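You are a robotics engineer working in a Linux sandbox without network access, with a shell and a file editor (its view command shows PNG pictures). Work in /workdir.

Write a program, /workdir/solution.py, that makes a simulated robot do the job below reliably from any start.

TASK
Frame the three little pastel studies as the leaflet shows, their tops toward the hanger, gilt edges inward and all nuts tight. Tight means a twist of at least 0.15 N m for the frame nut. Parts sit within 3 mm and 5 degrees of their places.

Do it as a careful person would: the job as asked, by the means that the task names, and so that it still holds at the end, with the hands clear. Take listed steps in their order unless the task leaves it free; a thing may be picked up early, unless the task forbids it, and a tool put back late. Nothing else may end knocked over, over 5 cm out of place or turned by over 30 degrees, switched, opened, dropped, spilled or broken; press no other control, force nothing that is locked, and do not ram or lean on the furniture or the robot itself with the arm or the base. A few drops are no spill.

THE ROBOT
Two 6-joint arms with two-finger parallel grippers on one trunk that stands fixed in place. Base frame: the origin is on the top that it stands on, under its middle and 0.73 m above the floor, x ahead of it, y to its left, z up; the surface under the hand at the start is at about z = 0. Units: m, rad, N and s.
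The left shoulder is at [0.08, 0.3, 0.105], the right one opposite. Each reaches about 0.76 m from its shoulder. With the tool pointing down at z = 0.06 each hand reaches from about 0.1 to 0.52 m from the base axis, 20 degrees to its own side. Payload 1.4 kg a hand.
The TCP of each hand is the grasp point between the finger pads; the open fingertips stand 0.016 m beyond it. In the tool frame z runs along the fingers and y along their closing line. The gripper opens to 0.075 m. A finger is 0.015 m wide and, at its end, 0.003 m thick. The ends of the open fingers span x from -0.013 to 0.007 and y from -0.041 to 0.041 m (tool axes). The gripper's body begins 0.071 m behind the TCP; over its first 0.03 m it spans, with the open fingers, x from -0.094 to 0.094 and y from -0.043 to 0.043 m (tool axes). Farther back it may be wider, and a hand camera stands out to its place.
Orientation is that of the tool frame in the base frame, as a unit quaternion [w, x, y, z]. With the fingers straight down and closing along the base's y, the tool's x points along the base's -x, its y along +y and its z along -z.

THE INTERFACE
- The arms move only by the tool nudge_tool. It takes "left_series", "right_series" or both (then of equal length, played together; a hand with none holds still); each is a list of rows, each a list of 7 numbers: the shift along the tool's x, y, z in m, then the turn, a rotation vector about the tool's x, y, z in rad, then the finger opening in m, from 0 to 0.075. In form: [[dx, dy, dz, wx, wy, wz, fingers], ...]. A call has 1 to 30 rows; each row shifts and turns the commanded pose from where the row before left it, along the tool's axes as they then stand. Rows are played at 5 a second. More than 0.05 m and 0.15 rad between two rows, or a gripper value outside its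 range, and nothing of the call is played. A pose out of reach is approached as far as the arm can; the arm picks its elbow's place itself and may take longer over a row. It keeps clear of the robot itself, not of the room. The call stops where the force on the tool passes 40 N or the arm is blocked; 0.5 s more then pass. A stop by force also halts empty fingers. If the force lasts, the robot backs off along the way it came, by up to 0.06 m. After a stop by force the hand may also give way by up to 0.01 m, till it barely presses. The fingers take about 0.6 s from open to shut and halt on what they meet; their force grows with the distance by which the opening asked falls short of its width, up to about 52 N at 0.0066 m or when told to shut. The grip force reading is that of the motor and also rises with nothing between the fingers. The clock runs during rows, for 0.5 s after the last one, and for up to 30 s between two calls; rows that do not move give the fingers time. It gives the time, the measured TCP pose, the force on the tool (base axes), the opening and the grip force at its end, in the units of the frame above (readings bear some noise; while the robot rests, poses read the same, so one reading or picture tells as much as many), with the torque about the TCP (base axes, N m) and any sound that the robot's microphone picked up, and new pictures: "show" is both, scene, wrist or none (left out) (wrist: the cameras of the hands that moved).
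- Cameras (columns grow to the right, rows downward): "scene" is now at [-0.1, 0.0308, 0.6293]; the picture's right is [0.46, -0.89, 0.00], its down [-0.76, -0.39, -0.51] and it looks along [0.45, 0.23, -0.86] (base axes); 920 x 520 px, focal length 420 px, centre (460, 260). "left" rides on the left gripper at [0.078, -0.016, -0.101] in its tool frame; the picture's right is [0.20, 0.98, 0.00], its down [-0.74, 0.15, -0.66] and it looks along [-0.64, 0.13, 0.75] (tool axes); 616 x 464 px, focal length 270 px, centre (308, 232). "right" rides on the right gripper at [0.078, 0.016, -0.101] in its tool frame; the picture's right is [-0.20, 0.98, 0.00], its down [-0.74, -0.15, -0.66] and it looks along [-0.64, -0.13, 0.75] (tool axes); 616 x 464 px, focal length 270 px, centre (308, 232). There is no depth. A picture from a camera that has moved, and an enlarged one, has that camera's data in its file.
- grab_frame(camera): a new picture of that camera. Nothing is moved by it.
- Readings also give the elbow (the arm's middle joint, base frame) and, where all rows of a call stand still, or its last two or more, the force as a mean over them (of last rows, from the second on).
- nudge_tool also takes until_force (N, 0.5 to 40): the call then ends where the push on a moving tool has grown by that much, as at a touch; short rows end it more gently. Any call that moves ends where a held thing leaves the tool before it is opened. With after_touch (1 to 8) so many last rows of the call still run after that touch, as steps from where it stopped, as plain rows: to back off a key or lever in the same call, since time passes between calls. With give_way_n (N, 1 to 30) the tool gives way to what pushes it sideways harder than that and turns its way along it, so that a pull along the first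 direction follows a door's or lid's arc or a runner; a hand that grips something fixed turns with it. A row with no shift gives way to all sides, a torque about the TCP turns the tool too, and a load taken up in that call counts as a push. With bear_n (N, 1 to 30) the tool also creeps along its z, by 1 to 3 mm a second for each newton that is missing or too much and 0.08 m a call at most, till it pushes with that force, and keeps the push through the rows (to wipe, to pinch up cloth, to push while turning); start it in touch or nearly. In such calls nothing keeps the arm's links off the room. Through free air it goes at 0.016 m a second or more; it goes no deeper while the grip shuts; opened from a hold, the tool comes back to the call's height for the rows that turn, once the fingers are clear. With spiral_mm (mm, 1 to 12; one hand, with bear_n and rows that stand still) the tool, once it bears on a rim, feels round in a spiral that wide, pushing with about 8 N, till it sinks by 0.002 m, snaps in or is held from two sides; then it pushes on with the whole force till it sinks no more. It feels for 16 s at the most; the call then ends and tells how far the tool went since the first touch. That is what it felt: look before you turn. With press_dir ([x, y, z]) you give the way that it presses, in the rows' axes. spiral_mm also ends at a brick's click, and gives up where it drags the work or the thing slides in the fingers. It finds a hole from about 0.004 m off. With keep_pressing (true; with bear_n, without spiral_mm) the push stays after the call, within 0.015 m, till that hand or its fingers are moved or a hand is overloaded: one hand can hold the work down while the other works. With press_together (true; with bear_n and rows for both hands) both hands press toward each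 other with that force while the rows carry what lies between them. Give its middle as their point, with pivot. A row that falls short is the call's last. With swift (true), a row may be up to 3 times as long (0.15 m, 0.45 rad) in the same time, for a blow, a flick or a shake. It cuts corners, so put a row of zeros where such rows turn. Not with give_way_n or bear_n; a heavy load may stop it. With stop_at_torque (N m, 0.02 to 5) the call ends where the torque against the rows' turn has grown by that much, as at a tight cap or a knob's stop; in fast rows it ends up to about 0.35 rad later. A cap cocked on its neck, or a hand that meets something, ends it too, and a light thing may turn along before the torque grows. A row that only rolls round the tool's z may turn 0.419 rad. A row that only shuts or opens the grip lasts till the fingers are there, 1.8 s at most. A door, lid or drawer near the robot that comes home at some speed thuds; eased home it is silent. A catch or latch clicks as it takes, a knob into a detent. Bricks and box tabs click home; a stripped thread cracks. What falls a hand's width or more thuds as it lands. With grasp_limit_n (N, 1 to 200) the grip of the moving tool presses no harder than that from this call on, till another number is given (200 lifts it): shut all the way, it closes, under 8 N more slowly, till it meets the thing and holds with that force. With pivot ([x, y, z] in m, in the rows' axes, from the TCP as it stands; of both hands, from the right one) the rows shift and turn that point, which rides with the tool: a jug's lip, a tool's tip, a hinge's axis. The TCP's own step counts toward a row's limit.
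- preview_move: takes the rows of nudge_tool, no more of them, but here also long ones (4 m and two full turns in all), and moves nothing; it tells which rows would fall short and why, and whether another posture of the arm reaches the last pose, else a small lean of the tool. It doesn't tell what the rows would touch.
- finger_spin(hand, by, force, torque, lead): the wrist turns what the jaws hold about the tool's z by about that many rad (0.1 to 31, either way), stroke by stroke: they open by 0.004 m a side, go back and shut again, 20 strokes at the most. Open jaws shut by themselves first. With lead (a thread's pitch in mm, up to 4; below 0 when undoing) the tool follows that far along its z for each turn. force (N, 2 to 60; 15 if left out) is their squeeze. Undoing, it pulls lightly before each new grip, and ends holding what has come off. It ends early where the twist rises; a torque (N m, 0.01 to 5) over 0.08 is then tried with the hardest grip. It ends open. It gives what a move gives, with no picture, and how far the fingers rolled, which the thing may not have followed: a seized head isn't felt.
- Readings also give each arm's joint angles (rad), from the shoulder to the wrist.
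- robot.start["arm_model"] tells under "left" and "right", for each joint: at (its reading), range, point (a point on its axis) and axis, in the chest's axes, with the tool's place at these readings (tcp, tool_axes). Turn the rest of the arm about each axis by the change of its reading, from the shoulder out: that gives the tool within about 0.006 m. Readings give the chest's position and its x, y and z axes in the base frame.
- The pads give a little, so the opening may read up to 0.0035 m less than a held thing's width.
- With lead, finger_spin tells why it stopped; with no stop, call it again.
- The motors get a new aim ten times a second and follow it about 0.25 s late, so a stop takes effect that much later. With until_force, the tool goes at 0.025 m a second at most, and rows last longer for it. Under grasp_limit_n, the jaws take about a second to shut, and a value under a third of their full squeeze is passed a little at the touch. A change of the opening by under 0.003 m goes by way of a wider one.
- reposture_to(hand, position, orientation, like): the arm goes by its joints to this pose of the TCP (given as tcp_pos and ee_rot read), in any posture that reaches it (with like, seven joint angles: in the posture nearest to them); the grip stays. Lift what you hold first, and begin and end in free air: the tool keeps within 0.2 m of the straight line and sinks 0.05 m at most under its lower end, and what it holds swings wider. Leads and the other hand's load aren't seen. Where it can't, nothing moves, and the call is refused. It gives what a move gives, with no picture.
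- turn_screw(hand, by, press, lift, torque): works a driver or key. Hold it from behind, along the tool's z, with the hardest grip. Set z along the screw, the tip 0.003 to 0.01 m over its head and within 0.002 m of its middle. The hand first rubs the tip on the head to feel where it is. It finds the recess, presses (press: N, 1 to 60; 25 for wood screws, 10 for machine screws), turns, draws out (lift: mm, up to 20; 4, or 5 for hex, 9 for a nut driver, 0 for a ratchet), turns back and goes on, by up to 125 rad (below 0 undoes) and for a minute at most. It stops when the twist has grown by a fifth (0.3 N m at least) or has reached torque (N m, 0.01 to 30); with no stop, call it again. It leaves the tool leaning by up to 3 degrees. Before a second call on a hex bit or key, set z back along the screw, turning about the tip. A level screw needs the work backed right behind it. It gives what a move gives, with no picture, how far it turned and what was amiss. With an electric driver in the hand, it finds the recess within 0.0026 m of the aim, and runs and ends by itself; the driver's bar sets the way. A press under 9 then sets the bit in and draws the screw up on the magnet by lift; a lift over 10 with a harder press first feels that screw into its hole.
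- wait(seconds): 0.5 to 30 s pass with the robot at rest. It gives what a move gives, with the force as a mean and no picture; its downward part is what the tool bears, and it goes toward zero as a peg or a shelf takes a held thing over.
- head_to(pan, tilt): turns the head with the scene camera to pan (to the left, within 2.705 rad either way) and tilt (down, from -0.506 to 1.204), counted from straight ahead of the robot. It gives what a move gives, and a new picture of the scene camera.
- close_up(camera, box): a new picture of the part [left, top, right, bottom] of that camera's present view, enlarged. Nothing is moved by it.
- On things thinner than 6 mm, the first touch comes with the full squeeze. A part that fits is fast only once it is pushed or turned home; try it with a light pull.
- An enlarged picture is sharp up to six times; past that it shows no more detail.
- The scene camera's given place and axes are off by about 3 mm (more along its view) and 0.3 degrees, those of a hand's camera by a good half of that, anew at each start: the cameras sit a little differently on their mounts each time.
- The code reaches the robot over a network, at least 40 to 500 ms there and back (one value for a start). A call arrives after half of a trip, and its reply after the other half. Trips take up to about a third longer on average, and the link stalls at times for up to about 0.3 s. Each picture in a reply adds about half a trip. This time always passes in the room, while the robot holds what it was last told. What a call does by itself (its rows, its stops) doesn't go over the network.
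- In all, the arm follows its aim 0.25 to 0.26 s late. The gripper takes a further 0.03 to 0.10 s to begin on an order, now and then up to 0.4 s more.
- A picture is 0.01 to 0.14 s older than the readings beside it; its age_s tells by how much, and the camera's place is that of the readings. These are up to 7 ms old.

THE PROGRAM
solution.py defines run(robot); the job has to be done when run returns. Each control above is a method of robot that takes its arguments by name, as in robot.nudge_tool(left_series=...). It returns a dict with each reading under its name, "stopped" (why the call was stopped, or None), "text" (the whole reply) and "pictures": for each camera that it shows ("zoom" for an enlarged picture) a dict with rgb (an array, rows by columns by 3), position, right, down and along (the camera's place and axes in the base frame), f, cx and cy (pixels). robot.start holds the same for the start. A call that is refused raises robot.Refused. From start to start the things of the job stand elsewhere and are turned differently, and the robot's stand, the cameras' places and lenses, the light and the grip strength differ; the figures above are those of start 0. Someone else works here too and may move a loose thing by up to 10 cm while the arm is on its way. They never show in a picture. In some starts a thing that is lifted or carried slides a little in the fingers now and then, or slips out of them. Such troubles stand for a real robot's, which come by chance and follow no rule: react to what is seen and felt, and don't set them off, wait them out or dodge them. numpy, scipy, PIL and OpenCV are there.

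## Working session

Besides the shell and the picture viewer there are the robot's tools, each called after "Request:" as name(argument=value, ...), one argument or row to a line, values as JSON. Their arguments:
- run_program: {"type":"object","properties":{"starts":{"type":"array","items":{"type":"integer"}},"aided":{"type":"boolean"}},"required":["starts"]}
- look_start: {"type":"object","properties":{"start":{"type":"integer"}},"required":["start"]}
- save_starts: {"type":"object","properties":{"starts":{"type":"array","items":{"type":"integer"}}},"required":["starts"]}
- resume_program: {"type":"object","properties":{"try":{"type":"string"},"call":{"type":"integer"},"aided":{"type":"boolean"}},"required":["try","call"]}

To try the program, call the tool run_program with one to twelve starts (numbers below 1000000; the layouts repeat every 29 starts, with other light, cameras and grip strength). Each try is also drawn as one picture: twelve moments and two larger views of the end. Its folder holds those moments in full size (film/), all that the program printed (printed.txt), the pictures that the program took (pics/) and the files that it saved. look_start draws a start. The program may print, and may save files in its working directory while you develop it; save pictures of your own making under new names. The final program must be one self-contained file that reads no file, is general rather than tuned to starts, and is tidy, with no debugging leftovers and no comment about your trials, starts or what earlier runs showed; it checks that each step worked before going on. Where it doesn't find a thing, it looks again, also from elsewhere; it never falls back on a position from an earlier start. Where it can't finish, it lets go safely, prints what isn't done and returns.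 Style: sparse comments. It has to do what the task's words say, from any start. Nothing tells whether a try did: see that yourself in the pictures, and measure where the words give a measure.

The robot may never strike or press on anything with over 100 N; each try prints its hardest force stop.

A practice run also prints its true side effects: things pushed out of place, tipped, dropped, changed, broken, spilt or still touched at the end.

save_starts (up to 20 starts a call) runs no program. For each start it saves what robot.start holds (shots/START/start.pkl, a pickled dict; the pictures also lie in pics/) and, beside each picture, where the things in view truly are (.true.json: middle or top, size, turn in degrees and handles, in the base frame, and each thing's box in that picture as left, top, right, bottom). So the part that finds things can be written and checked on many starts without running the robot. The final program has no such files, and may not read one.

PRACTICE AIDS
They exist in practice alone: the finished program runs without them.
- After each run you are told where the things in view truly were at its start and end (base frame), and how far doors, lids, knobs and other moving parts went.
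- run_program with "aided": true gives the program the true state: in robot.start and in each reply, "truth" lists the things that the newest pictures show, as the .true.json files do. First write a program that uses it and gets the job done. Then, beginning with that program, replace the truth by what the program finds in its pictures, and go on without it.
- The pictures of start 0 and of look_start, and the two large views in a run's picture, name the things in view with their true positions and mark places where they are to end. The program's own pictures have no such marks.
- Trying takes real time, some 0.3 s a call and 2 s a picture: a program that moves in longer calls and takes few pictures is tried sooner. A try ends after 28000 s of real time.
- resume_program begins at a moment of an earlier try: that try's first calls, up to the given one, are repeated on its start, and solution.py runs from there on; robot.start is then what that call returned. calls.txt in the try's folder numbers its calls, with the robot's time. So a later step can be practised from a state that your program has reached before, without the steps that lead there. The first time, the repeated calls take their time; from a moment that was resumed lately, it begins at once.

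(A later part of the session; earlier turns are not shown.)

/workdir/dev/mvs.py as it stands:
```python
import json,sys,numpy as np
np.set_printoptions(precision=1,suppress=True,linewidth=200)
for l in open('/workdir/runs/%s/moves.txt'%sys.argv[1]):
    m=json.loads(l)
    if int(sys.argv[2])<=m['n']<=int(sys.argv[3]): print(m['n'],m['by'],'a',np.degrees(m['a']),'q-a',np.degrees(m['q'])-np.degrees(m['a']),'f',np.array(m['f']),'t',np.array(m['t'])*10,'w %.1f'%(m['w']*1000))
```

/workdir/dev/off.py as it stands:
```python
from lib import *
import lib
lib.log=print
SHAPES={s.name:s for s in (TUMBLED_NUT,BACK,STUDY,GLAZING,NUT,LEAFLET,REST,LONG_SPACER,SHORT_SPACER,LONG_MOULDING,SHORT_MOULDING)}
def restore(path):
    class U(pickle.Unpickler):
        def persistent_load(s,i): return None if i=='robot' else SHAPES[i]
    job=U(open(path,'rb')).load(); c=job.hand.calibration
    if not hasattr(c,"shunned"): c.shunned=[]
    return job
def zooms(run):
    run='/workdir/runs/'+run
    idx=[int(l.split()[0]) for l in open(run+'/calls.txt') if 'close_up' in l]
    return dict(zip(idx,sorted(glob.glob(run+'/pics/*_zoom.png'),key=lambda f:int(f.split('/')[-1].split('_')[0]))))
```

```bash
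cd /workdir; grep -h parked runs/05[01]_*/log.txt | awk '{print}' | sort | uniq -c | sort -rn | head -40; cat /tmp/tfs.py; cat dev/dbg.py
```

```text
      7 parked [0. 0. 0. 0. 0. 0.]
      1 parked [-2.652  -2.068   3.3141 -1.4919  0.568  -2.6801]
      1 parked [-2.4339  0.7778 -1.0354  0.0421 -0.1082 -2.615 ]
      1 parked [-2.366  -4.1912  5.7496 -2.1349  0.0035 -2.1079]
      1 parked [-0.6207 -0.5213  1.2392 -0.457  -0.2292  0.1066]
      1 parked [-0.3267 -0.5894  0.984  -0.5534 -0.2324 -0.2574]
      1 parked [-0.3212  0.1701  0.3352  0.122  -0.2881 -0.3495]
      1 parked [-0.3091  0.2456 -0.0031 -0.0992  0.0554 -0.2279]
      1 parked [-0.2309  0.3276  0.1615 -0.2441  0.4578  0.3102]
      1 parked [-0.2309  0.0365  0.5934 -0.0406 -0.0005 -0.2628]
      1 parked [-0.2163 -0.3563  0.8708 -4.2583 -0.7427 -0.2055]
      1 parked [-0.2116 -0.0381  0.4176 -0.5024 -0.2276 -0.0108]
      1 parked [-0.2108 -0.7705  1.347  -1.1102 -0.3993 -0.2965]
      1 parked [-0.1919 -0.3733  0.5511 -0.2847 -0.113  -0.012 ]
      1 parked [-0.1796  0.1876 -0.1907  0.1264 -0.12    0.0005]
      1 parked [-0.1792  0.1971 -0.0104 -0.1393 -0.2262 -0.3274]
      1 parked [-0.1545  0.3928 -0.3645  0.2005 -0.1101 -0.1308]
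      1 parked [-0.1544 -0.2501  0.8658 -0.1207  0.4057  0.2285]
      1 parked [-0.1519 -0.4605  1.0267 -0.5004 -0.1182 -0.0864]
      1 parked [-0.1355  0.0749  0.2342 -0.1863 -0.0025  0.0445]
      1 parked [-0.1295  1.2281 -1.7051  0.6724  0.1705  0.009 ]
      1 parked [-0.1137  0.2727  0.1622 -0.4532  0.2861  0.0821]
      1 parked [-0.0905 -0.9988  1.2202 -0.3298 -0.228  -0.2371]
      1 parked [-0.0793 -0.5606  0.8367 -0.608  -0.227   0.1163]
      1 parked [-0.0668  0.3084  0.484  -0.4195 -0.3406 -0.486 ]
      1 parked [-0.046  -0.956   1.7819 -0.4301  0.4055  0.3266]
      1 parked [-0.0349  0.2799 -0.974   0.4633 -0.2321 -0.1375]
      1 parked [-0.0334  0.366  -0.1102  0.2021  0.0052  0.3392]
      1 parked [-0.0332  0.0263  0.3955 -0.3396  0.4058  0.0064]
      1 parked [-0.0282 -0.2585  0.7554 -0.374  -0.003   0.1518]
      1 parked [-0.0278  0.0592 -0.342  -4.6154  0.2829 -0.2459]
      1 parked [-0.0205  0.3664  0.2148 -0.5742  0.2357 -0.4308]
      1 parked [-0.0076 -0.048   0.05    0.1779  0.113   0.1723]
      1 parked [-0.0001  0.25    0.0083 -0.0211  0.1135  0.4663]
      1 parked [ 1.1694 -0.8774  0.2596 -0.8238  1.4868  0.2383]
      1 parked [ 1.135  -0.8267  0.5371 -0.921   1.8952  0.5474]
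      1 parked [ 1.0946 -0.4674  0.0327 -0.7196  1.8916  0.3925]
      1 parked [ 1.09   -0.533   0.6443 -1.0366  2.0057  0.5025]
      1 parked [ 1.08    0.2688  1.1105 -0.743   2.0618  0.9774]
      1 parked [ 1.0661 -0.7305  0.3682 -0.9355  1.889   0.3641]
import sys; sys.path.insert(0,'/workdir/dev')
from off import *
lib.log=lambda *a:None
for run in sys.argv[1:]:
    j=restore(sorted(glob.glob('/workdir/runs/%s/ck_*.pkl'%run))[0]); b=j.bench; z=zooms(run); ks=sorted(z)[:3]
    pic=load('/workdir/runs/%s/pics/002_scene.png'%run); b.head=Body(None,camera_pose(pic)); b.wide=View(pic,b.head)
    views=[View(load(z[k]),b.head) for k in ks]
    for p in b.parts+[b.leaflet,b.rest]: p.parent=None; p.local=None
    b.area=None
    _s=search; out=[]
    def s2(ov,body,*a):
        r=_s(ov,body,*a)
        if body.shape is GLAZING: out.append(' | '.join('%.0f %.0f %.2f'%(*tr.pose[:2,3]*1000,conviction(tr)) for tr in r[:3]))
        return r
    lib.search=s2
    m=b.find([b.wide],[b.leaflet]) or b.lay_out(views,b.parts[:-5]) or b.lay_out(views,b.parts[-5:])
    w=min(b.parts,key=lambda p:p.support)
    print(run,[p.name for p in m],out,'worst',w.name,'%.2f'%w.support,flush=True)
"""dev hooks: logging, overlays, checkpoints"""
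import lib
from lib import *
import os, copyreg
LOG=open('log.txt','w')
def log(*a): print(*a,file=LOG,flush=True)
lib.log=log
class Spy:
    def __init__(s,robot): s.r=robot; s.start=robot.start; s.Refused=robot.Refused; s.n=0; s.truth=robot.start.get('truth'); s.last=None; s.pics=0
    def __getattr__(s,name):
        def call(**kw):
            r=getattr(s.r,name)(**kw); s.n+=1; s.last=r; s.pics+=len(r.get('pictures') or {})
            if r.get('truth'): s.truth=r['truth']
            extra=[l for l in r['text'].split('\n') if l.strip() and not l.startswith(("stops so far",'left_','right_','clock','chest','head','left joints','right joints'))]
            if name not in('grab_frame','close_up') and (r['stopped'] or extra): log('   #%d'%s.n,name,'stopped=',r['stopped'],' / '.join(extra)[:400])
            return r
        return call
SPY=[None]; T0=time.time()
_fit=lib.fit
def fit2(views,fitted,bodies,priors,reach,tries=0):
    before={b:b.local.copy() for b in priors}
    cov=_fit(views,fitted,bodies,priors,reach,tries)
    if sys._getframe(1).f_code.co_name=='search': return cov
    n=SPY[0].n
    log(' fit#%d %s reach %.0f'%(n,sys._getframe(1).f_code.co_name,reach*1e3),' '.join('%s:%.2f/%d'%(b.name[:1]+b.name.split()[-1][:3],b.support,b.seen) for b in fitted if b.seen>8))
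    if len(priors)<6:
        for k,b in enumerate(priors):
            log('     ',b.name,'moved',fd(gap(b.pose@inv(b.local)@before[b],b.pose)),'sd',fd(np.sqrt(np.diag(cov))[6*k:6*k+6]),fmt(b.pose))
    poor=agreement(fitted)[0]<0.72 or any(b.support<0.8 for b in priors if b in fitted and b.shape is not BACK)
    for k,v in enumerate(views if poor else []):
        Image.fromarray(draw(v,fitted,bodies,1.5 if v.rgb.shape[1]<700 else 1)).save('f%03d_%d.jpg'%(n,k),quality=88)
    return cov
import sys
lib.fit=fit2
SHAPES={s.name:s for s in (TUMBLED_NUT,BACK,STUDY,GLAZING,NUT,LEAFLET,REST,LONG_SPACER,SHORT_SPACER,LONG_MOULDING,SHORT_MOULDING)}
class P(pickle.Pickler):
    def persistent_id(s,o):
        if isinstance(o,Shape): return o.name
        if isinstance(o,Spy): return 'robot'
def checkpoint(job,tag):
    P(open('ck_%03d.pkl'%SPY[0].n,'wb')).dump(job); log('CHECKPOINT',SPY[0].n,tag,'t=%.0f'%(SPY[0].last or {}).get('clock',0),'pics',SPY[0].pics,'cpu %.0f wall %.0f'%(time.process_time(),time.time()-T0))
def restore(path,robot):
    class U(pickle.Unpickler):
        def persistent_load(s,i): return robot if i=='robot' else SHAPES[i]
    robot.n=int(path.split('ck_')[1][:-4])
    return U(open(path,'rb')).load()
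def begin(robot):
    SPY[0]=Spy(robot); return SPY[0]
def truth(*names):
    log('  truth',[(t['name'][-12:],t['centre'],t['yaw'],t['tilt']) for t in SPY[0].truth or [] if any(n in t['name'] for n in names)])
lib.truth=truth
MOVES=open('moves.txt','w')
_play=Hand.play
def play2(self,path,opening=None,**kw):
    a0,q0=self.aim,self.q
    r=_play(self,path,opening,**kw)
    prev=path[-2] if len(path)>1 else a0
    print(json.dumps(dict(n=SPY[0].n,a0=list(a0),q0=list(q0),prev=list(prev),a=list(self.aim),q=list(self.q),f=list(self.force),t=list(self.torque),w=self.width,step=kw.get('step',0.035),by=sys._getframe(2).f_code.co_name+'/'+sys._getframe(3).f_code.co_name)),file=MOVES,flush=True)
    return r
Hand.play=play2
import traceback
def steps(job,n,until=None):
    for k in range(n):
        open_=[s for s in job.slots if not s.done]
        if not open_ or until is not None and open_[0].stage>until: break
        try: job.next_step()
        except Trouble as t:
            log('TROUBLE',t); log(traceback.format_exc()[-600:]); checkpoint(job,'trouble'); return
        checkpoint(job,'step')
def measure(job,tag):
    b=job.bench; h=b.hand; cal=h.calibration
    pic=b.robot.grab_frame(camera='left')['pictures']['left']; v=b.wrist_view(pic)
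    q0=h.chain.joints(camera_pose(pic)@inv(h.lens))[0]
    h.body.pose=cal.pose(q0); J=cal.slopes(q0)[:,:6]; D=loose(2*MM,0.5*DEG)+J@np.diag(np.array([.5,2,2,3,1,1])*DEG)**2@J.T
    ps=[p for p in b.parts if not p.rides(h.body)]
    fit([v],ps,b.known(),{h.body:D},35*MM,6000)
    q=cal.solve(h.pose)[0]
    sup=sum(p.support*p.seen for p in ps)/sum(p.seen for p in ps)
    log('M',tag,'q',(q0/DEG).round(1),'true-read',((q-q0)/DEG).round(2),fd(gap(cal.pose(q0),h.pose)),'sup %.2f'%sup,'F',h.force,h.torque); h.body.pose=cal.pose(h.q)
def resume(robot,*paths):
    q=np.array(robot.start['left_joint angles'])[JOINTS]
    for p in paths:
        job=restore('/workdir/runs/%s/ck_%03d.pkl'%p,robot)
        if norm(job.hand.q-q)<0.012: log("resumed",p); upgrade(job); return job
    raise Exception('no checkpoint')
def mm(v): return (np.asarray(v)*1000).round(1).tolist()
lib.mm=mm

def upgrade(job):
    c=job.hand.calibration
    if not hasattr(c,"shunned"): c.shunned=[]
    b=job.bench
    if not hasattr(b,'parking'):
        b.parking=np.r_[-1.0,0.447,1.33,1.382,1.566,0.009]; job.plan.whim=0.01; job.origin=None
        for p in b.known(): p.askew=False; p.seated=any(s.part is p for s in job.slots)
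        old=job.slots; job.slots=make_slots()
        for s,o in zip(job.slots,old): s.part=o.part
        b.area=(about_z(-2*DEG)[:2,:2],np.array([0.15,-0.09]),np.array([0.88,0.345]))
    for s in job.slots: s.turns=getattr(s,'turns',0.0)
def step_done(job): checkpoint(job,'step')
def setback(job,t): log('TROUBLE',t); log(traceback.format_exc()[-700:]); checkpoint(job,'trouble')
lib.step_done,lib.setback=step_done,setback
```

```bash
cd /workdir; grep  parked runs/05[01]_*/log.txt | grep -v "0. 0. 0." | awk -F'[][]' '{n=split($2,a," "); m=0; for(i=1;i<=n;i++){v=a[i]<0?-a[i]:a[i]; if(v>m)m=v}; if(m>1.7) print}'; grep -n "stopped=" runs/051_*/log.txt | grep -v torque | cut -c1-330
```

```text
runs/051_start3/log.txt:parked [ 1.08    0.2688  1.1105 -0.743   2.0618  0.9774]
runs/051_start3/log.txt:parked [ 1.063   1.0734 -0.3965 -0.2092  2.411   1.4187]
runs/051_start3/log.txt:parked [ 0.8903 -0.2912  1.7227 -1.1118  2.1752  0.6731]
runs/051_start3/log.txt:parked [ 0.8549  0.6928  0.2563 -0.1721  2.0017  0.9242]
runs/051_start3/log.txt:parked [ 0.8515  0.4601  0.2478 -0.3419  2.0079  0.978 ]
runs/051_start64/log.txt:parked [-0.0278  0.0592 -0.342  -4.6154  0.2829 -0.2459]
runs/051_start64/log.txt:parked [-0.2163 -0.3563  0.8708 -4.2583 -0.7427 -0.2055]
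runs/051_start69/log.txt:parked [-0.1295  1.2281 -1.7051  0.6724  0.1705  0.009 ]
runs/051_start7/log.txt:parked [ 1.09   -0.533   0.6443 -1.0366  2.0057  0.5025]
runs/051_start7/log.txt:parked [ 1.135  -0.8267  0.5371 -0.921   1.8952  0.5474]
runs/051_start7/log.txt:parked [ 1.0946 -0.4674  0.0327 -0.7196  1.8916  0.3925]
runs/051_start7/log.txt:parked [ 1.0661 -0.7305  0.3682 -0.9355  1.889   0.3641]
runs/051_start73/log.txt:parked [-2.4339  0.7778 -1.0354  0.0421 -0.1082 -2.615 ]
runs/051_start74/log.txt:parked [-2.652  -2.068   3.3141 -1.4919  0.568  -2.6801]
runs/051_start74/log.txt:parked [-2.366  -4.1912  5.7496 -2.1349  0.0035 -2.1079]
runs/051_start74/log.txt:parked [-0.046  -0.956   1.7819 -0.4301  0.4055  0.3266]
runs/051_start3/log.txt:31:   #26 nudge_tool stopped= None left hand out of reach, approached as far as the arm can: row 17 (row 17: the arm would meet the robot's body; short by 0.003 m and 0.0 rad)
runs/051_start3/log.txt:614:   #47 nudge_tool stopped= None left hand out of reach, approached as far as the arm can: row 16 (row 16: the arm would meet the robot's body; short by 0.003 m and 0.0 rad)
runs/051_start64/log.txt:2067:   #888 nudge_tool stopped= stopped in row 10 (left hand): the force on the tool passed its limit at 40 N (the readings are from after the stop); the commanded pose is now the measured one stops so far: 1, the hardest at 40 N / stopped in row 10 (left hand): the force on the tool passed its limit at
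runs/051_start64/log.txt:2068:   #889 nudge_tool stopped= None stops so far: 1, the hardest at 40 N
runs/051_start64/log.txt:2069:   #890 nudge_tool stopped= None stops so far: 1, the hardest at 40 N
runs/051_start64/log.txt:2631:   #894 nudge_tool stopped= None stops so far: 1, the hardest at 40 N
runs/051_start64/log.txt:2637:   #897 nudge_tool stopped= None stops so far: 1, the hardest at 40 N
runs/051_start64/log.txt:2638:   #898 nudge_tool stopped= None stops so far: 1, the hardest at 40 N
runs/051_start64/log.txt:2639:   #899 nudge_tool stopped= None stops so far: 1, the hardest at 40 N
runs/051_start64/log.txt:2640:   #900 nudge_tool stopped= None stops so far: 1, the hardest at 40 N
runs/051_start64/log.txt:2641:   #901 nudge_tool stopped= None stops so far: 1, the hardest at 40 N
runs/051_start64/log.txt:2642:   #902 nudge_tool stopped= None stops so far: 1, the hardest at 40 N
runs/051_start64/log.txt:2644:   #903 nudge_tool stopped= None stops so far: 1, the hardest at 40 N
runs/051_start64/log.txt:2652:   #906 nudge_tool stopped= None stops so far: 1, the hardest at 40 N
runs/051_start64/log.txt:2653:   #907 nudge_tool stopped= None stops so far: 1, the hardest at 40 N
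runs/051_start64/log.txt:2654:   #908 nudge_tool stopped= None stops so far: 1, the hardest at 40 N
runs/051_start64/log.txt:2656:   #909 nudge_tool stopped= None stops so far: 1, the hardest at 40 N
runs/051_start64/log.txt:2657:   #910 nudge_tool stopped= None stops so far: 1, the hardest at 40 N
runs/051_start64/log.txt:2669:   #914 nudge_tool stopped= None stops so far: 1, the hardest at 40 N
runs/051_start64/log.txt:2678:   #917 nudge_tool stopped= None stops so far: 1, the hardest at 40 N
runs/051_start64/log.txt:2679:   #918 nudge_tool stopped= None stops so far: 1, the hardest at 40 N
runs/051_start64/log.txt:2680:   #919 nudge_tool stopped= None stops so far: 1, the hardest at 40 N
runs/051_start64/log.txt:2681:   #920 nudge_tool stopped= None stops so far: 1, the hardest at 40 N
runs/051_start64/log.txt:2682:   #921 nudge_tool stopped= None stops so far: 1, the hardest at 40 N
runs/051_start64/log.txt:2683:   #922 nudge_tool stopped= None stops so far: 1, the hardest at 40 N
runs/051_start64/log.txt:2685:   #923 nudge_tool stopped= None stops so far: 1, the hardest at 40 N
runs/051_start64/log.txt:2692:   #926 nudge_tool stopped= None stops so far: 1, the hardest at 40 N
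runs/051_start64/log.txt:2693:   #927 nudge_tool stopped= None stops so far: 1, the hardest at 40 N
runs/051_start64/log.txt:2694:   #928 nudge_tool stopped= None stops so far: 1, the hardest at 40 N
runs/051_start64/log.txt:2695:   #929 nudge_tool stopped= None stops so far: 1, the hardest at 40 N
runs/051_start64/log.txt:2702:   #932 nudge_tool stopped= None stops so far: 1, the hardest at 40 N
runs/051_start64/log.txt:2703:   #933 nudge_tool stopped= None stops so far: 1, the hardest at 40 N
runs/051_start64/log.txt:2704:   #934 nudge_tool stopped= None stops so far: 1, the hardest at 40 N
runs/051_start64/log.txt:2705:   #935 nudge_tool stopped= None stops so far: 1, the hardest at 40 N
runs/051_start64/log.txt:2706:   #936 nudge_tool stopped= None stops so far: 1, the hardest at 40 N
runs/051_start64/log.txt:2714:   #939 nudge_tool stopped= None stops so far: 1, the hardest at 40 N
runs/051_start64/log.txt:2715:   #940 nudge_tool stopped= None stops so far: 1, the hardest at 40 N
runs/051_start64/log.txt:2716:   #941 nudge_tool stopped= None stops so far: 1, the hardest at 40 N
runs/051_start64/log.txt:2717:   #942 nudge_tool stopped= None stops so far: 1, the hardest at 40 N
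runs/051_start64/log.txt:2718:   #943 nudge_tool stopped= None stops so far: 1, the hardest at 40 N
runs/051_start64/log.txt:2726:   #946 nudge_tool stopped= None stops so far: 1, the hardest at 40 N
runs/051_start64/log.txt:2727:   #947 nudge_tool stopped= None stops so far: 1, the hardest at 40 N
runs/051_start64/log.txt:2728:   #948 nudge_tool stopped= None stops so far: 1, the hardest at 40 N
runs/051_start64/log.txt:2729:   #949 nudge_tool stopped= None stops so far: 1, the hardest at 40 N
runs/051_start64/log.txt:2730:   #950 nudge_tool stopped= None stops so far: 1, the hardest at 40 N
runs/051_start64/log.txt:2738:   #953 nudge_tool stopped= None stops so far: 1, the hardest at 40 N
runs/051_start64/log.txt:2748:   #956 nudge_tool stopped= None stops so far: 1, the hardest at 40 N
runs/051_start64/log.txt:2749:   #957 nudge_tool stopped= None stops so far: 1, the hardest at 40 N
runs/051_start64/log.txt:2750:   #958 nudge_tool stopped= None stops so far: 1, the hardest at 40 N
runs/051_start64/log.txt:2751:   #959 nudge_tool stopped= None stops so far: 1, the hardest at 40 N
runs/051_start64/log.txt:2752:   #960 nudge_tool stopped= None stops so far: 1, the hardest at 40 N
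runs/051_start64/log.txt:2753:   #961 nudge_tool stopped= None stops so far: 1, the hardest at 40 N
runs/051_start64/log.txt:2761:   #964 nudge_tool stopped= None stops so far: 1, the hardest at 40 N
runs/051_start64/log.txt:2762:   #965 nudge_tool stopped= None stops so far: 1, the hardest at 40 N
runs/051_start64/log.txt:2763:   #966 nudge_tool stopped= None stops so far: 1, the hardest at 40 N
runs/051_start64/log.txt:2764:   #967 nudge_tool stopped= None stops so far: 1, the hardest at 40 N
runs/051_start64/log.txt:2765:   #968 nudge_tool stopped= None stops so far: 1, the hardest at 40 N
runs/051_start64/log.txt:2773:   #971 nudge_tool stopped= None stops so far: 1, the hardest at 40 N
runs/051_start64/log.txt:2774:   #972 nudge_tool stopped= None stops so far: 1, the hardest at 40 N
runs/051_start64/log.txt:2775:   #973 nudge_tool stopped= None stops so far: 1, the hardest at 40 N
runs/051_start64/log.txt:2776:   #974 nudge_tool stopped= None stops so far: 1, the hardest at 40 N
runs/051_start64/log.txt:2777:   #975 nudge_tool stopped= None stops so far: 1, the hardest at 40 N
runs/051_start64/log.txt:2785:   #978 nudge_tool stopped= None stops so far: 1, the hardest at 40 N
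runs/051_start64/log.txt:2787:   #979 nudge_tool stopped= None stops so far: 1, the hardest at 40 N
runs/051_start64/log.txt:2797:   #982 nudge_tool stopped= None stops so far: 1, the hardest at 40 N
runs/051_start64/log.txt:2798:   #983 nudge_tool stopped= None stops so far: 1, the hardest at 40 N
runs/051_start64/log.txt:2799:   #984 nudge_tool stopped= None stops so far: 1, the hardest at 40 N
runs/051_start64/log.txt:2800:   #985 nudge_tool stopped= None stops so far: 1, the hardest at 40 N
runs/051_start64/log.txt:2801:   #986 nudge_tool stopped= None stops so far: 1, the hardest at 40 N
runs/051_start64/log.txt:2802:   #987 nudge_tool stopped= None stops so far: 1, the hardest at 40 N
runs/051_start64/log.txt:2810:   #990 nudge_tool stopped= None stops so far: 1, the hardest at 40 N
runs/051_start64/log.txt:2811:   #991 nudge_tool stopped= None stops so far: 1, the hardest at 40 N
runs/051_start64/log.txt:2812:   #992 nudge_tool stopped= None stops so far: 1, the hardest at 40 N
runs/051_start64/log.txt:2813:   #993 nudge_tool stopped= None stops so far: 1, the hardest at 40 N
runs/051_start64/log.txt:2814:   #994 nudge_tool stopped= None stops so far: 1, the hardest at 40 N
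runs/051_start64/log.txt:2822:   #997 nudge_tool stopped= None stops so far: 1, the hardest at 40 N
runs/051_start64/log.txt:2823:   #998 nudge_tool stopped= None stops so far: 1, the hardest at 40 N
runs/051_start64/log.txt:2824:   #999 nudge_tool stopped= None stops so far: 1, the hardest at 40 N
runs/051_start64/log.txt:2825:   #1000 nudge_tool stopped= None stops so far: 1, the hardest at 40 N
runs/051_start64/log.txt:2826:   #1001 nudge_tool stopped= None stops so far: 1, the hardest at 40 N
runs/051_start64/log.txt:2834:   #1004 nudge_tool stopped= None stops so far: 1, the hardest at 40 N
runs/051_start64/log.txt:2836:   #1005 nudge_tool stopped= None stops so far: 1, the hardest at 40 N
runs/051_start64/log.txt:2846:   #1008 nudge_tool stopped= None stops so far: 1, the hardest at 40 N
runs/051_start64/log.txt:2847:   #1009 nudge_tool stopped= None stops so far: 1, the hardest at 40 N
runs/051_start64/log.txt:2848:   #1010 nudge_tool stopped= None stops so far: 1, the hardest at 40 N
runs/051_start64/log.txt:2849:   #1011 nudge_tool stopped= None stops so far: 1, the hardest at 40 N
runs/051_start64/log.txt:2850:   #1012 nudge_tool stopped= None stops so far: 1, the hardest at 40 N
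runs/051_start64/log.txt:2851:   #1013 nudge_tool stopped= None stops so far: 1, the hardest at 40 N
runs/051_start64/log.txt:2859:   #1016 nudge_tool stopped= None stops so far: 1, the hardest at 40 N
runs/051_start64/log.txt:2860:   #1017 nudge_tool stopped= None stops so far: 1, the hardest at 40 N
runs/051_start64/log.txt:2861:   #1018 nudge_tool stopped= None stops so far: 1, the hardest at 40 N
runs/051_start64/log.txt:2862:   #1019 nudge_tool stopped= None stops so far: 1, the hardest at 40 N
runs/051_start64/log.txt:2863:   #1020 nudge_tool stopped= None stops so far: 1, the hardest at 40 N
runs/051_start64/log.txt:2871:   #1023 nudge_tool stopped= None stops so far: 1, the hardest at 40 N
runs/051_start64/log.txt:2872:   #1024 nudge_tool stopped= None stops so far: 1, the hardest at 40 N
runs/051_start64/log.txt:2873:   #1025 nudge_tool stopped= None stops so far: 1, the hardest at 40 N
runs/051_start64/log.txt:2874:   #1026 nudge_tool stopped= None stops so far: 1, the hardest at 40 N
runs/051_start64/log.txt:2875:   #1027 nudge_tool stopped= None stops so far: 1, the hardest at 40 N
runs/051_start64/log.txt:2883:   #1030 nudge_tool stopped= None stops so far: 1, the hardest at 40 N
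runs/051_start64/log.txt:2885:   #1031 nudge_tool stopped= None stops so far: 1, the hardest at 40 N
runs/051_start64/log.txt:2895:   #1034 nudge_tool stopped= None stops so far: 1, the hardest at 40 N
runs/051_start64/log.txt:2896:   #1035 nudge_tool stopped= None stops so far: 1, the hardest at 40 N
runs/051_start64/log.txt:2897:   #1036 nudge_tool stopped= None stops so far: 1, the hardest at 40 N
runs/051_start64/log.txt:2898:   #1037 nudge_tool stopped= None stops so far: 1, the hardest at 40 N
runs/051_start64/log.txt:2899:   #1038 nudge_tool stopped= None stops so far: 1, the hardest at 40 N
runs/051_start64/log.txt:2900:   #1039 nudge_tool stopped= None stops so far: 1, the hardest at 40 N
runs/051_start64/log.txt:2908:   #1042 nudge_tool stopped= None stops so far: 1, the hardest at 40 N
runs/051_start64/log.txt:2909:   #1043 nudge_tool stopped= None stops so far: 1, the hardest at 40 N
runs/051_start64/log.txt:2910:   #1044 nudge_tool stopped= None stops so far: 1, the hardest at 40 N
runs/051_start64/log.txt:2911:   #1045 nudge_tool stopped= None stops so far: 1, the hardest at 40 N
runs/051_start64/log.txt:2912:   #1046 nudge_tool stopped= None stops so far: 1, the hardest at 40 N
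runs/051_start64/log.txt:2920:   #1049 nudge_tool stopped= None stops so far: 1, the hardest at 40 N
runs/051_start64/log.txt:2921:   #1050 nudge_tool stopped= None stops so far: 1, the hardest at 40 N
runs/051_start64/log.txt:2922:   #1051 nudge_tool stopped= None stops so far: 1, the hardest at 40 N
runs/051_start64/log.txt:2923:   #1052 nudge_tool stopped= None stops so far: 1, the hardest at 40 N
runs/051_start64/log.txt:2924:   #1053 nudge_tool stopped= None stops so far: 1, the hardest at 40 N
runs/051_start64/log.txt:2932:   #1056 nudge_tool stopped= None stops so far: 1, the hardest at 40 N
runs/051_start64/log.txt:2934:   #1057 nudge_tool stopped= None stops so far: 1, the hardest at 40 N
runs/051_start64/log.txt:2944:   #1060 nudge_tool stopped= None stops so far: 1, the hardest at 40 N
runs/051_start64/log.txt:2945:   #1061 nudge_tool stopped= None stops so far: 1, the hardest at 40 N
runs/051_start64/log.txt:2946:   #1062 nudge_tool stopped= None stops so far: 1, the hardest at 40 N
runs/051_start64/log.txt:2947:   #1063 nudge_tool stopped= None stops so far: 1, the hardest at 40 N
runs/051_start64/log.txt:2948:   #1064 nudge_tool stopped= None stops so far: 1, the hardest at 40 N
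runs/051_start64/log.txt:2949:   #1065 nudge_tool stopped= None stops so far: 1, the hardest at 40 N
runs/051_start64/log.txt:2957:   #1068 nudge_tool stopped= None stops so far: 1, the hardest at 40 N
runs/051_start64/log.txt:2958:   #1069 nudge_tool stopped= None stops so far: 1, the hardest at 40 N
runs/051_start64/log.txt:2959:   #1070 nudge_tool stopped= None stops so far: 1, the hardest at 40 N
runs/051_start64/log.txt:2960:   #1071 nudge_tool stopped= None stops so far: 1, the hardest at 40 N
runs/051_start64/log.txt:2961:   #1072 nudge_tool stopped= None stops so far: 1, the hardest at 40 N
runs/051_start64/log.txt:2969:   #1075 nudge_tool stopped= None stops so far: 1, the hardest at 40 N
runs/051_start64/log.txt:2970:   #1076 nudge_tool stopped= None stops so far: 1, the hardest at 40 N
runs/051_start64/log.txt:2971:   #1077 nudge_tool stopped= None stops so far: 1, the hardest at 40 N
runs/051_start64/log.txt:2972:   #1078 nudge_tool stopped= None stops so far: 1, the hardest at 40 N
runs/051_start64/log.txt:2973:   #1079 nudge_tool stopped= None stops so far: 1, the hardest at 40 N
runs/051_start64/log.txt:2981:   #1082 nudge_tool stopped= None stops so far: 1, the hardest at 40 N
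runs/051_start64/log.txt:2983:   #1083 nudge_tool stopped= None stops so far: 1, the hardest at 40 N
runs/051_start64/log.txt:2993:   #1086 nudge_tool stopped= None stops so far: 1, the hardest at 40 N
runs/051_start64/log.txt:2994:   #1087 nudge_tool stopped= None stops so far: 1, the hardest at 40 N
runs/051_start64/log.txt:3027:   #1090 nudge_tool stopped= None stops so far: 1, the hardest at 40 N
runs/051_start64/log.txt:3028:   #1091 nudge_tool stopped= None left hand out of reach, approached as far as the arm can: row 21 (row 21: joint 4 at its end (1 is at the shoulder); short by 0.009 m and 0.07 rad) / stops so far: 1, the hardest at 40 N
runs/051_start64/log.txt:3788:   #1095 nudge_tool stopped= None stops so far: 1, the hardest at 40 N
runs/051_start64/log.txt:3816:   #1098 nudge_tool stopped= None stops so far: 1, the hardest at 40 N
runs/051_start64/log.txt:3817:   #1099 nudge_tool stopped= None left hand out of reach, approached as far as the arm can: row 9 (row 9: joint 4 at its end (1 is at the shoulder); short by 0.011 m and 0.017 rad) / stops so far: 1, the hardest at 40 N
runs/051_start64/log.txt:4574:   #1106 nudge_tool stopped= None stops so far: 1, the hardest at 40 N
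runs/051_start64/log.txt:4602:   #1109 nudge_tool stopped= None stops so far: 1, the hardest at 40 N
runs/051_start64/log.txt:4603:   #1110 nudge_tool stopped= None left hand out of reach, approached as far as the arm can: row 5 (row 5: joint 4 at its end (1 is at the shoulder); short by 0.01 m and 0.017 rad) / stops so far: 1, the hardest at 40 N
runs/051_start64/log.txt:5160:   #1117 nudge_tool stopped= None stops so far: 1, the hardest at 40 N
runs/051_start64/log.txt:5166:   #1120 nudge_tool stopped= None stops so far: 1, the hardest at 40 N
runs/051_start64/log.txt:5167:   #1121 nudge_tool stopped= None stops so far: 1, the hardest at 40 N
runs/051_start64/log.txt:5168:   #1122 nudge_tool stopped= None stops so far: 1, the hardest at 40 N
runs/051_start64/log.txt:5169:   #1123 nudge_tool stopped= None stops so far: 1, the hardest at 40 N
runs/051_start64/log.txt:5170:   #1124 nudge_tool stopped= None stops so far: 1, the hardest at 40 N
runs/051_start64/log.txt:5171:   #1125 nudge_tool stopped= None stops so far: 1, the hardest at 40 N
runs/051_start64/log.txt:5173:   #1126 nudge_tool stopped= None stops so far: 1, the hardest at 40 N
runs/051_start64/log.txt:5191:   #1127 nudge_tool stopped= None stops so far: 1, the hardest at 40 N
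runs/051_start64/log.txt:5192:   #1128 nudge_tool stopped= None left hand out of reach, approached as far as the arm can: row 23 (row 23: joint 4 at its end (1 is at the shoulder); short by 0.008 m and 0.07 rad) / stops so far: 1, the hardest at 40 N
runs/051_start64/log.txt:5961:   #1135 nudge_tool stopped= None left hand out of reach, approached as far as the arm can: row 2 (row 2: joint 4 at its end (1 is at the shoulder); short by 0.011 m and 0.0 rad) / stops so far: 1, the hardest at 40 N
runs/051_start64/log.txt:5962:   #1136 nudge_tool stopped= None left hand out of reach, approached as far as the arm can: row 3 (row 3: joint 4 at its end (1 is at the shoulder); short by 0.006 m and 0.052 rad) / stops so far: 1, the hardest at 40 N
runs/051_start64/log.txt:6731:   #1143 nudge_tool stopped= None left hand out of reach, approached as far as the arm can: row 2 (row 2: joint 4 at its end (1 is at the shoulder); short by 0.011 m and 0.017 rad) / stops so far: 1, the hardest at 40 N
runs/051_start64/log.txt:6732:   #1144 nudge_tool stopped= None left hand out of reach, approached as far as the arm can: row 3 (row 3: joint 4 at its end (1 is at the shoulder); short by 0.009 m and 0.105 rad) / stops so far: 1, the hardest at 40 N
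runs/051_start64/log.txt:7501:   #1151 nudge_tool stopped= None left hand out of reach, approached as far as the arm can: row 2 (row 2: joint 4 at its end (1 is at the shoulder); short by 0.011 m and 0.017 rad) / stops so far: 1, the hardest at 40 N
runs/051_start64/log.txt:7502:   #1152 nudge_tool stopped= None left hand out of reach, approached as far as the arm can: row 3 (row 3: joint 4 at its end (1 is at the shoulder); short by 0.009 m and 0.105 rad) / stops so far: 1, the hardest at 40 N
runs/051_start69/log.txt:251:   #137 nudge_tool stopped= stopped in row 10 (left hand): the held thing left the tool; the commanded pose is now the measured one stopped in row 10 (left hand): the held thing left the tool; the commanded pose is now the measured one
runs/051_start69/log.txt:412:   #248 nudge_tool stopped= stopped in row 10 (left hand): the held thing left the tool; the commanded pose is now the measured one stopped in row 10 (left hand): the held thing left the tool; the commanded pose is now the measured one
runs/051_start7/log.txt:31:   #26 nudge_tool stopped= None left hand out of reach, approached as far as the arm can: row 15 (row 15: the arm would meet the robot's body; short by 0.003 m and 0.0 rad)
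runs/051_start73/log.txt:619:   #343 nudge_tool stopped= stopped in row 20 (left hand): the held thing left the tool; the commanded pose is now the measured one stopped in row 20 (left hand): the held thing left the tool; the commanded pose is now the measured one
runs/051_start73/log.txt:1624:   #845 nudge_tool stopped= None left hand out of reach, approached as far as the arm can: row 1 (row 1: the arm can't take that pose from this posture; short by 0.0 m and 0.07 rad)
runs/051_start74/log.txt:167:   #99 nudge_tool stopped= stopped in row 1 (left hand): the held thing left the tool; the commanded pose is now the measured one stopped in row 1 (left hand): the held thing left the tool; the commanded pose is now the measured one
runs/051_start74/log.txt:1339:   #656 nudge_tool stopped= None left hand out of reach, approached as far as the arm can: row 1 (row 1: the arm can't take that pose from this posture; short by 0.0 m and 0.07 rad)
runs/051_start74/log.txt:3218:   #1230 nudge_tool stopped= None left hand out of reach, approached as far as the arm can: row 1 (row 1: the arm can't take that pose from this posture; short by 0.0 m and 0.07 rad)
runs/051_start76/log.txt:1160:   #612 nudge_tool stopped= stopped in row 24 (left hand): the held thing left the tool; the commanded pose is now the measured one stopped in row 24 (left hand): the held thing left the tool; the commanded pose is now the measured one
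```

```bash
cd /workdir; sed -i 's/not l.startswith(("stops so far",/not l.strip().startswith(("stops so far",/' dev/dbg.py; python3 dev/mvs.py 051_start73 838 852 | cut -c1-190; python3 dev/mvs.py 051_start74 650 661 | cut -c1-190;  python3 dev/mvs.py 051_start74 1225 1234 | cut -c1-190; tail -3 /tmp/tfs.txt
```

```text
839 go/slide a [ 59.5 -15.9 131.5  58.9  88.7 -27.5] q-a [-0.3  0.6 -0.9 -2.7  0.8 -0.7] f [ 4.  -2.3  0.6] t [ 1.3  3.7 -0.9] w 27.0
842 go/slide a [ 59.5 -15.9 131.6  58.9  88.7 -27.4] q-a [-0.1  0.4 -0.7 -2.5  0.6 -0.9] f [ 3.7 -3.3  0.4] t [2.1 2.8 0. ] w 27.0
845 grip/let_go a [ 59.2 -15.6 130.9  56.   89.6 -28.4] q-a [0. 0. 0. 0. 0. 0.] f [ 0.5 -0.1  0.3] t [ 0.1  0.3 -0.1] w 35.0
846 regroup/work a [ 59.2 -16.5 124.7  63.2  89.6 -28.4] q-a [ 0.8 -3.4  3.1  0.5  0.6  0.9] f [-1.  -1.3 -4.9] t [-1.1 -1.3  0.7] w 35.0
847 regroup/work a [-57.3  27.3  62.8  86.   89.5   0.4] q-a [-2.4  0.8 -1.   0.  -0.1 -2.6] f [-1.4 -2.2 -2.2] t [ 0.7 -0.1  0.3] w 35.0
851 travel/reach_for a [ -3.5   9.6 108.2  60.7  91.6  10.4] q-a [-0.3  0.9 -0.9  0.5 -0.6 -0.1] f [ 0.6  1.  -0.2] t [-0.2  0.3  0. ] w 42.0
650 go/slide a [ 15.9  -0.6 119.   56.6  94.5  52. ] q-a [-0.3  0.2 -1.2 -3.  -0.1  1.7] f [ 6.6 -2.9  1.4] t [-0.2  1.6  0.1] w 27.3
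653 go/slide a [ 15.8  -0.5 118.9  56.7  94.4  52.1] q-a [-0.2  0.3 -1.2 -3.  -0.   1.5] f [ 7.2 -1.8  0.5] t [-1.2  2.1  1.7] w 27.3
656 grip/let_go a [ 15.5  -0.3 117.9  53.2  94.2  53.5] q-a [0. 0. 0. 0. 0. 0.] f [-0.2  0.2 -0.6] t [-0.3 -0.6  0.4] w 35.4
657 regroup/work a [ 15.5  -1.5 112.1  60.2  94.2  53.5] q-a [ 0.5 -3.6  5.  -0.6  0.1  0.5] f [-5.   3.7 -3.9] t [-0.6 -1.1 -0.5] w 35.4
658 regroup/work a [-57.3  27.1  63.   86.   89.6   0.4] q-a [-2.7 -2.1  3.3 -1.5  0.6 -2.7] f [-0.5  1.6  1.5] t [0.  0.4 0.4] w 35.4
1227 go/slide a [ 16.4 -13.3 130.2  61.6  90.4  50.2] q-a [-0.1  0.7 -1.2 -2.8  1.8  0.2] f [4.9 0.4 1.4] t [ 0.8  2.4 -1.2] w 27.3
1230 grip/let_go a [ 16.  -12.5 129.   58.3  92.5  50.3] q-a [0. 0. 0. 0. 0. 0.] f [0.5 0.3 0.1] t [-0.1 -0.1 -0.1] w 35.4
1231 regroup/work a [ 16.  -13.6 123.3  65.1  92.5  50.3] q-a [ 2.3 -4.   3.6  0.7  0.   2.2] f [-2.8  1.  -4.2] t [-0.7 -1.3 -0.3] w 35.4
1232 regroup/work a [-57.3  27.1  63.   86.   89.6   0.4] q-a [-2.4 -4.2  5.7 -2.1  0.  -2.1] f [-0.4 -1.8 -0.5] t [ 0.3  0.2 -0.1] w 35.4
051_start7 [] ['750 31 0.67 | 760 281 0.48 | 758 280 0.47'] worst short moulding 0.89
051_start71 [] ['768 46 0.60 | 764 296 0.43'] worst short moulding 0.89
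051_start73 [] ['754 23 0.66 | 763 273 0.48'] worst short moulding 0.89
```

```bash
cd /workdir; for f in $(grep -l "held thing left" runs/*/log.txt); do awk -v f=$f '/^PLAN/{p=$0; k++} /held thing left/{print f, $1, $7, $8, "plan#" k, substr(p,1,40)}' $f; done | cut -c1-150; ls runs | wc -l; for r in 046 049 051; do ls -d runs/${r}_* | tr '\n' ' '; done
```

```text
runs/049_start12/log.txt #88 7 (left plan#3 PLAN place birch 0.5432943159616548 [-0.
runs/049_start12/log.txt TROUBLE row 7 plan#3 PLAN place birch 0.5432943159616548 [-0.
runs/049_start12/log.txt lib.Trouble: row 7 plan#3 PLAN place birch 0.5432943159616548 [-0.
runs/049_start46/log.txt #379 12 (left plan#12 PLAN place long moulding 1.7985828805950
runs/049_start46/log.txt TROUBLE row 12 plan#12 PLAN place long moulding 1.7985828805950
runs/049_start46/log.txt lib.Trouble: row 12 plan#12 PLAN place long moulding 1.7985828805950
runs/049_start46/log.txt #427 8 (left plan#14 PLAN place long moulding 2.2623448878970
runs/049_start46/log.txt TROUBLE row 8 plan#14 PLAN place long moulding 2.2623448878970
runs/049_start46/log.txt lib.Trouble: row 8 plan#14 PLAN place long moulding 2.2623448878970
runs/049_start46/log.txt #634 9 (left plan#19 PLAN place nut 0.0 [0.0 0.0 21.5 | yaw 0
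runs/049_start46/log.txt TROUBLE row 9 plan#19 PLAN place nut 0.0 [0.0 0.0 21.5 | yaw 0
runs/049_start46/log.txt lib.Trouble: row 9 plan#19 PLAN place nut 0.0 [0.0 0.0 21.5 | yaw 0
runs/049_start56/log.txt #1271 1 (left plan#36 PLAN fetch nut [631.9 230.1 9.0 | yaw 0.
runs/049_start56/log.txt TROUBLE row 1 plan#36 PLAN fetch nut [631.9 230.1 9.0 | yaw 0.
runs/049_start56/log.txt lib.Trouble: row 1 plan#36 PLAN fetch nut [631.9 230.1 9.0 | yaw 0.
runs/051_start69/log.txt #137 10 (left plan#5 PLAN place long spacer 0.473614942699756
runs/051_start69/log.txt TROUBLE row 10 plan#5 PLAN place long spacer 0.473614942699756
runs/051_start69/log.txt lib.Trouble: row 10 plan#5 PLAN place long spacer 0.473614942699756
runs/051_start69/log.txt #248 10 (left plan#9 PLAN place long spacer 1.618668365877894
runs/051_start69/log.txt TROUBLE row 10 plan#9 PLAN place long spacer 1.618668365877894
runs/051_start69/log.txt lib.Trouble: row 10 plan#9 PLAN place long spacer 1.618668365877894
runs/051_start73/log.txt #343 20 (left plan#15 PLAN place long spacer 0.520135170081299
runs/051_start73/log.txt TROUBLE row 20 plan#15 PLAN place long spacer 0.520135170081299
runs/051_start73/log.txt lib.Trouble: row 20 plan#15 PLAN place long spacer 0.520135170081299
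runs/051_start74/log.txt #99 1 (left plan#3 PLAN place birch 0.8040561548544287 [-1.
runs/051_start74/log.txt TROUBLE row 1 plan#3 PLAN place birch 0.8040561548544287 [-1.
runs/051_start74/log.txt lib.Trouble: row 1 plan#3 PLAN place birch 0.8040561548544287 [-1.
runs/051_start76/log.txt #612 24 (left plan#29 PLAN place glazing 1.4011111111111114 [-
runs/051_start76/log.txt TROUBLE row 24 plan#29 PLAN place glazing 1.4011111111111114 [-
runs/051_start76/log.txt lib.Trouble: row 24 plan#29 PLAN place glazing 1.4011111111111114 [-
89
runs/046_start0 runs/046_start14 runs/046_start17 runs/046_start20 runs/046_start27 runs/046_start5 runs/049_start10 runs/049_start12 runs/049_start29 runs/049_start4 runs/049_start46 runs/049_start49 runs/049_start56 runs/049_start8 runs/051_start3 runs/051_start59 runs/051_start60 runs/051_start64 runs/051_start67 runs/051_start69 runs/051_start7 runs/051_start71 runs/051_start73 runs/051_start74 runs/051_start76 runs/051_start79 
```

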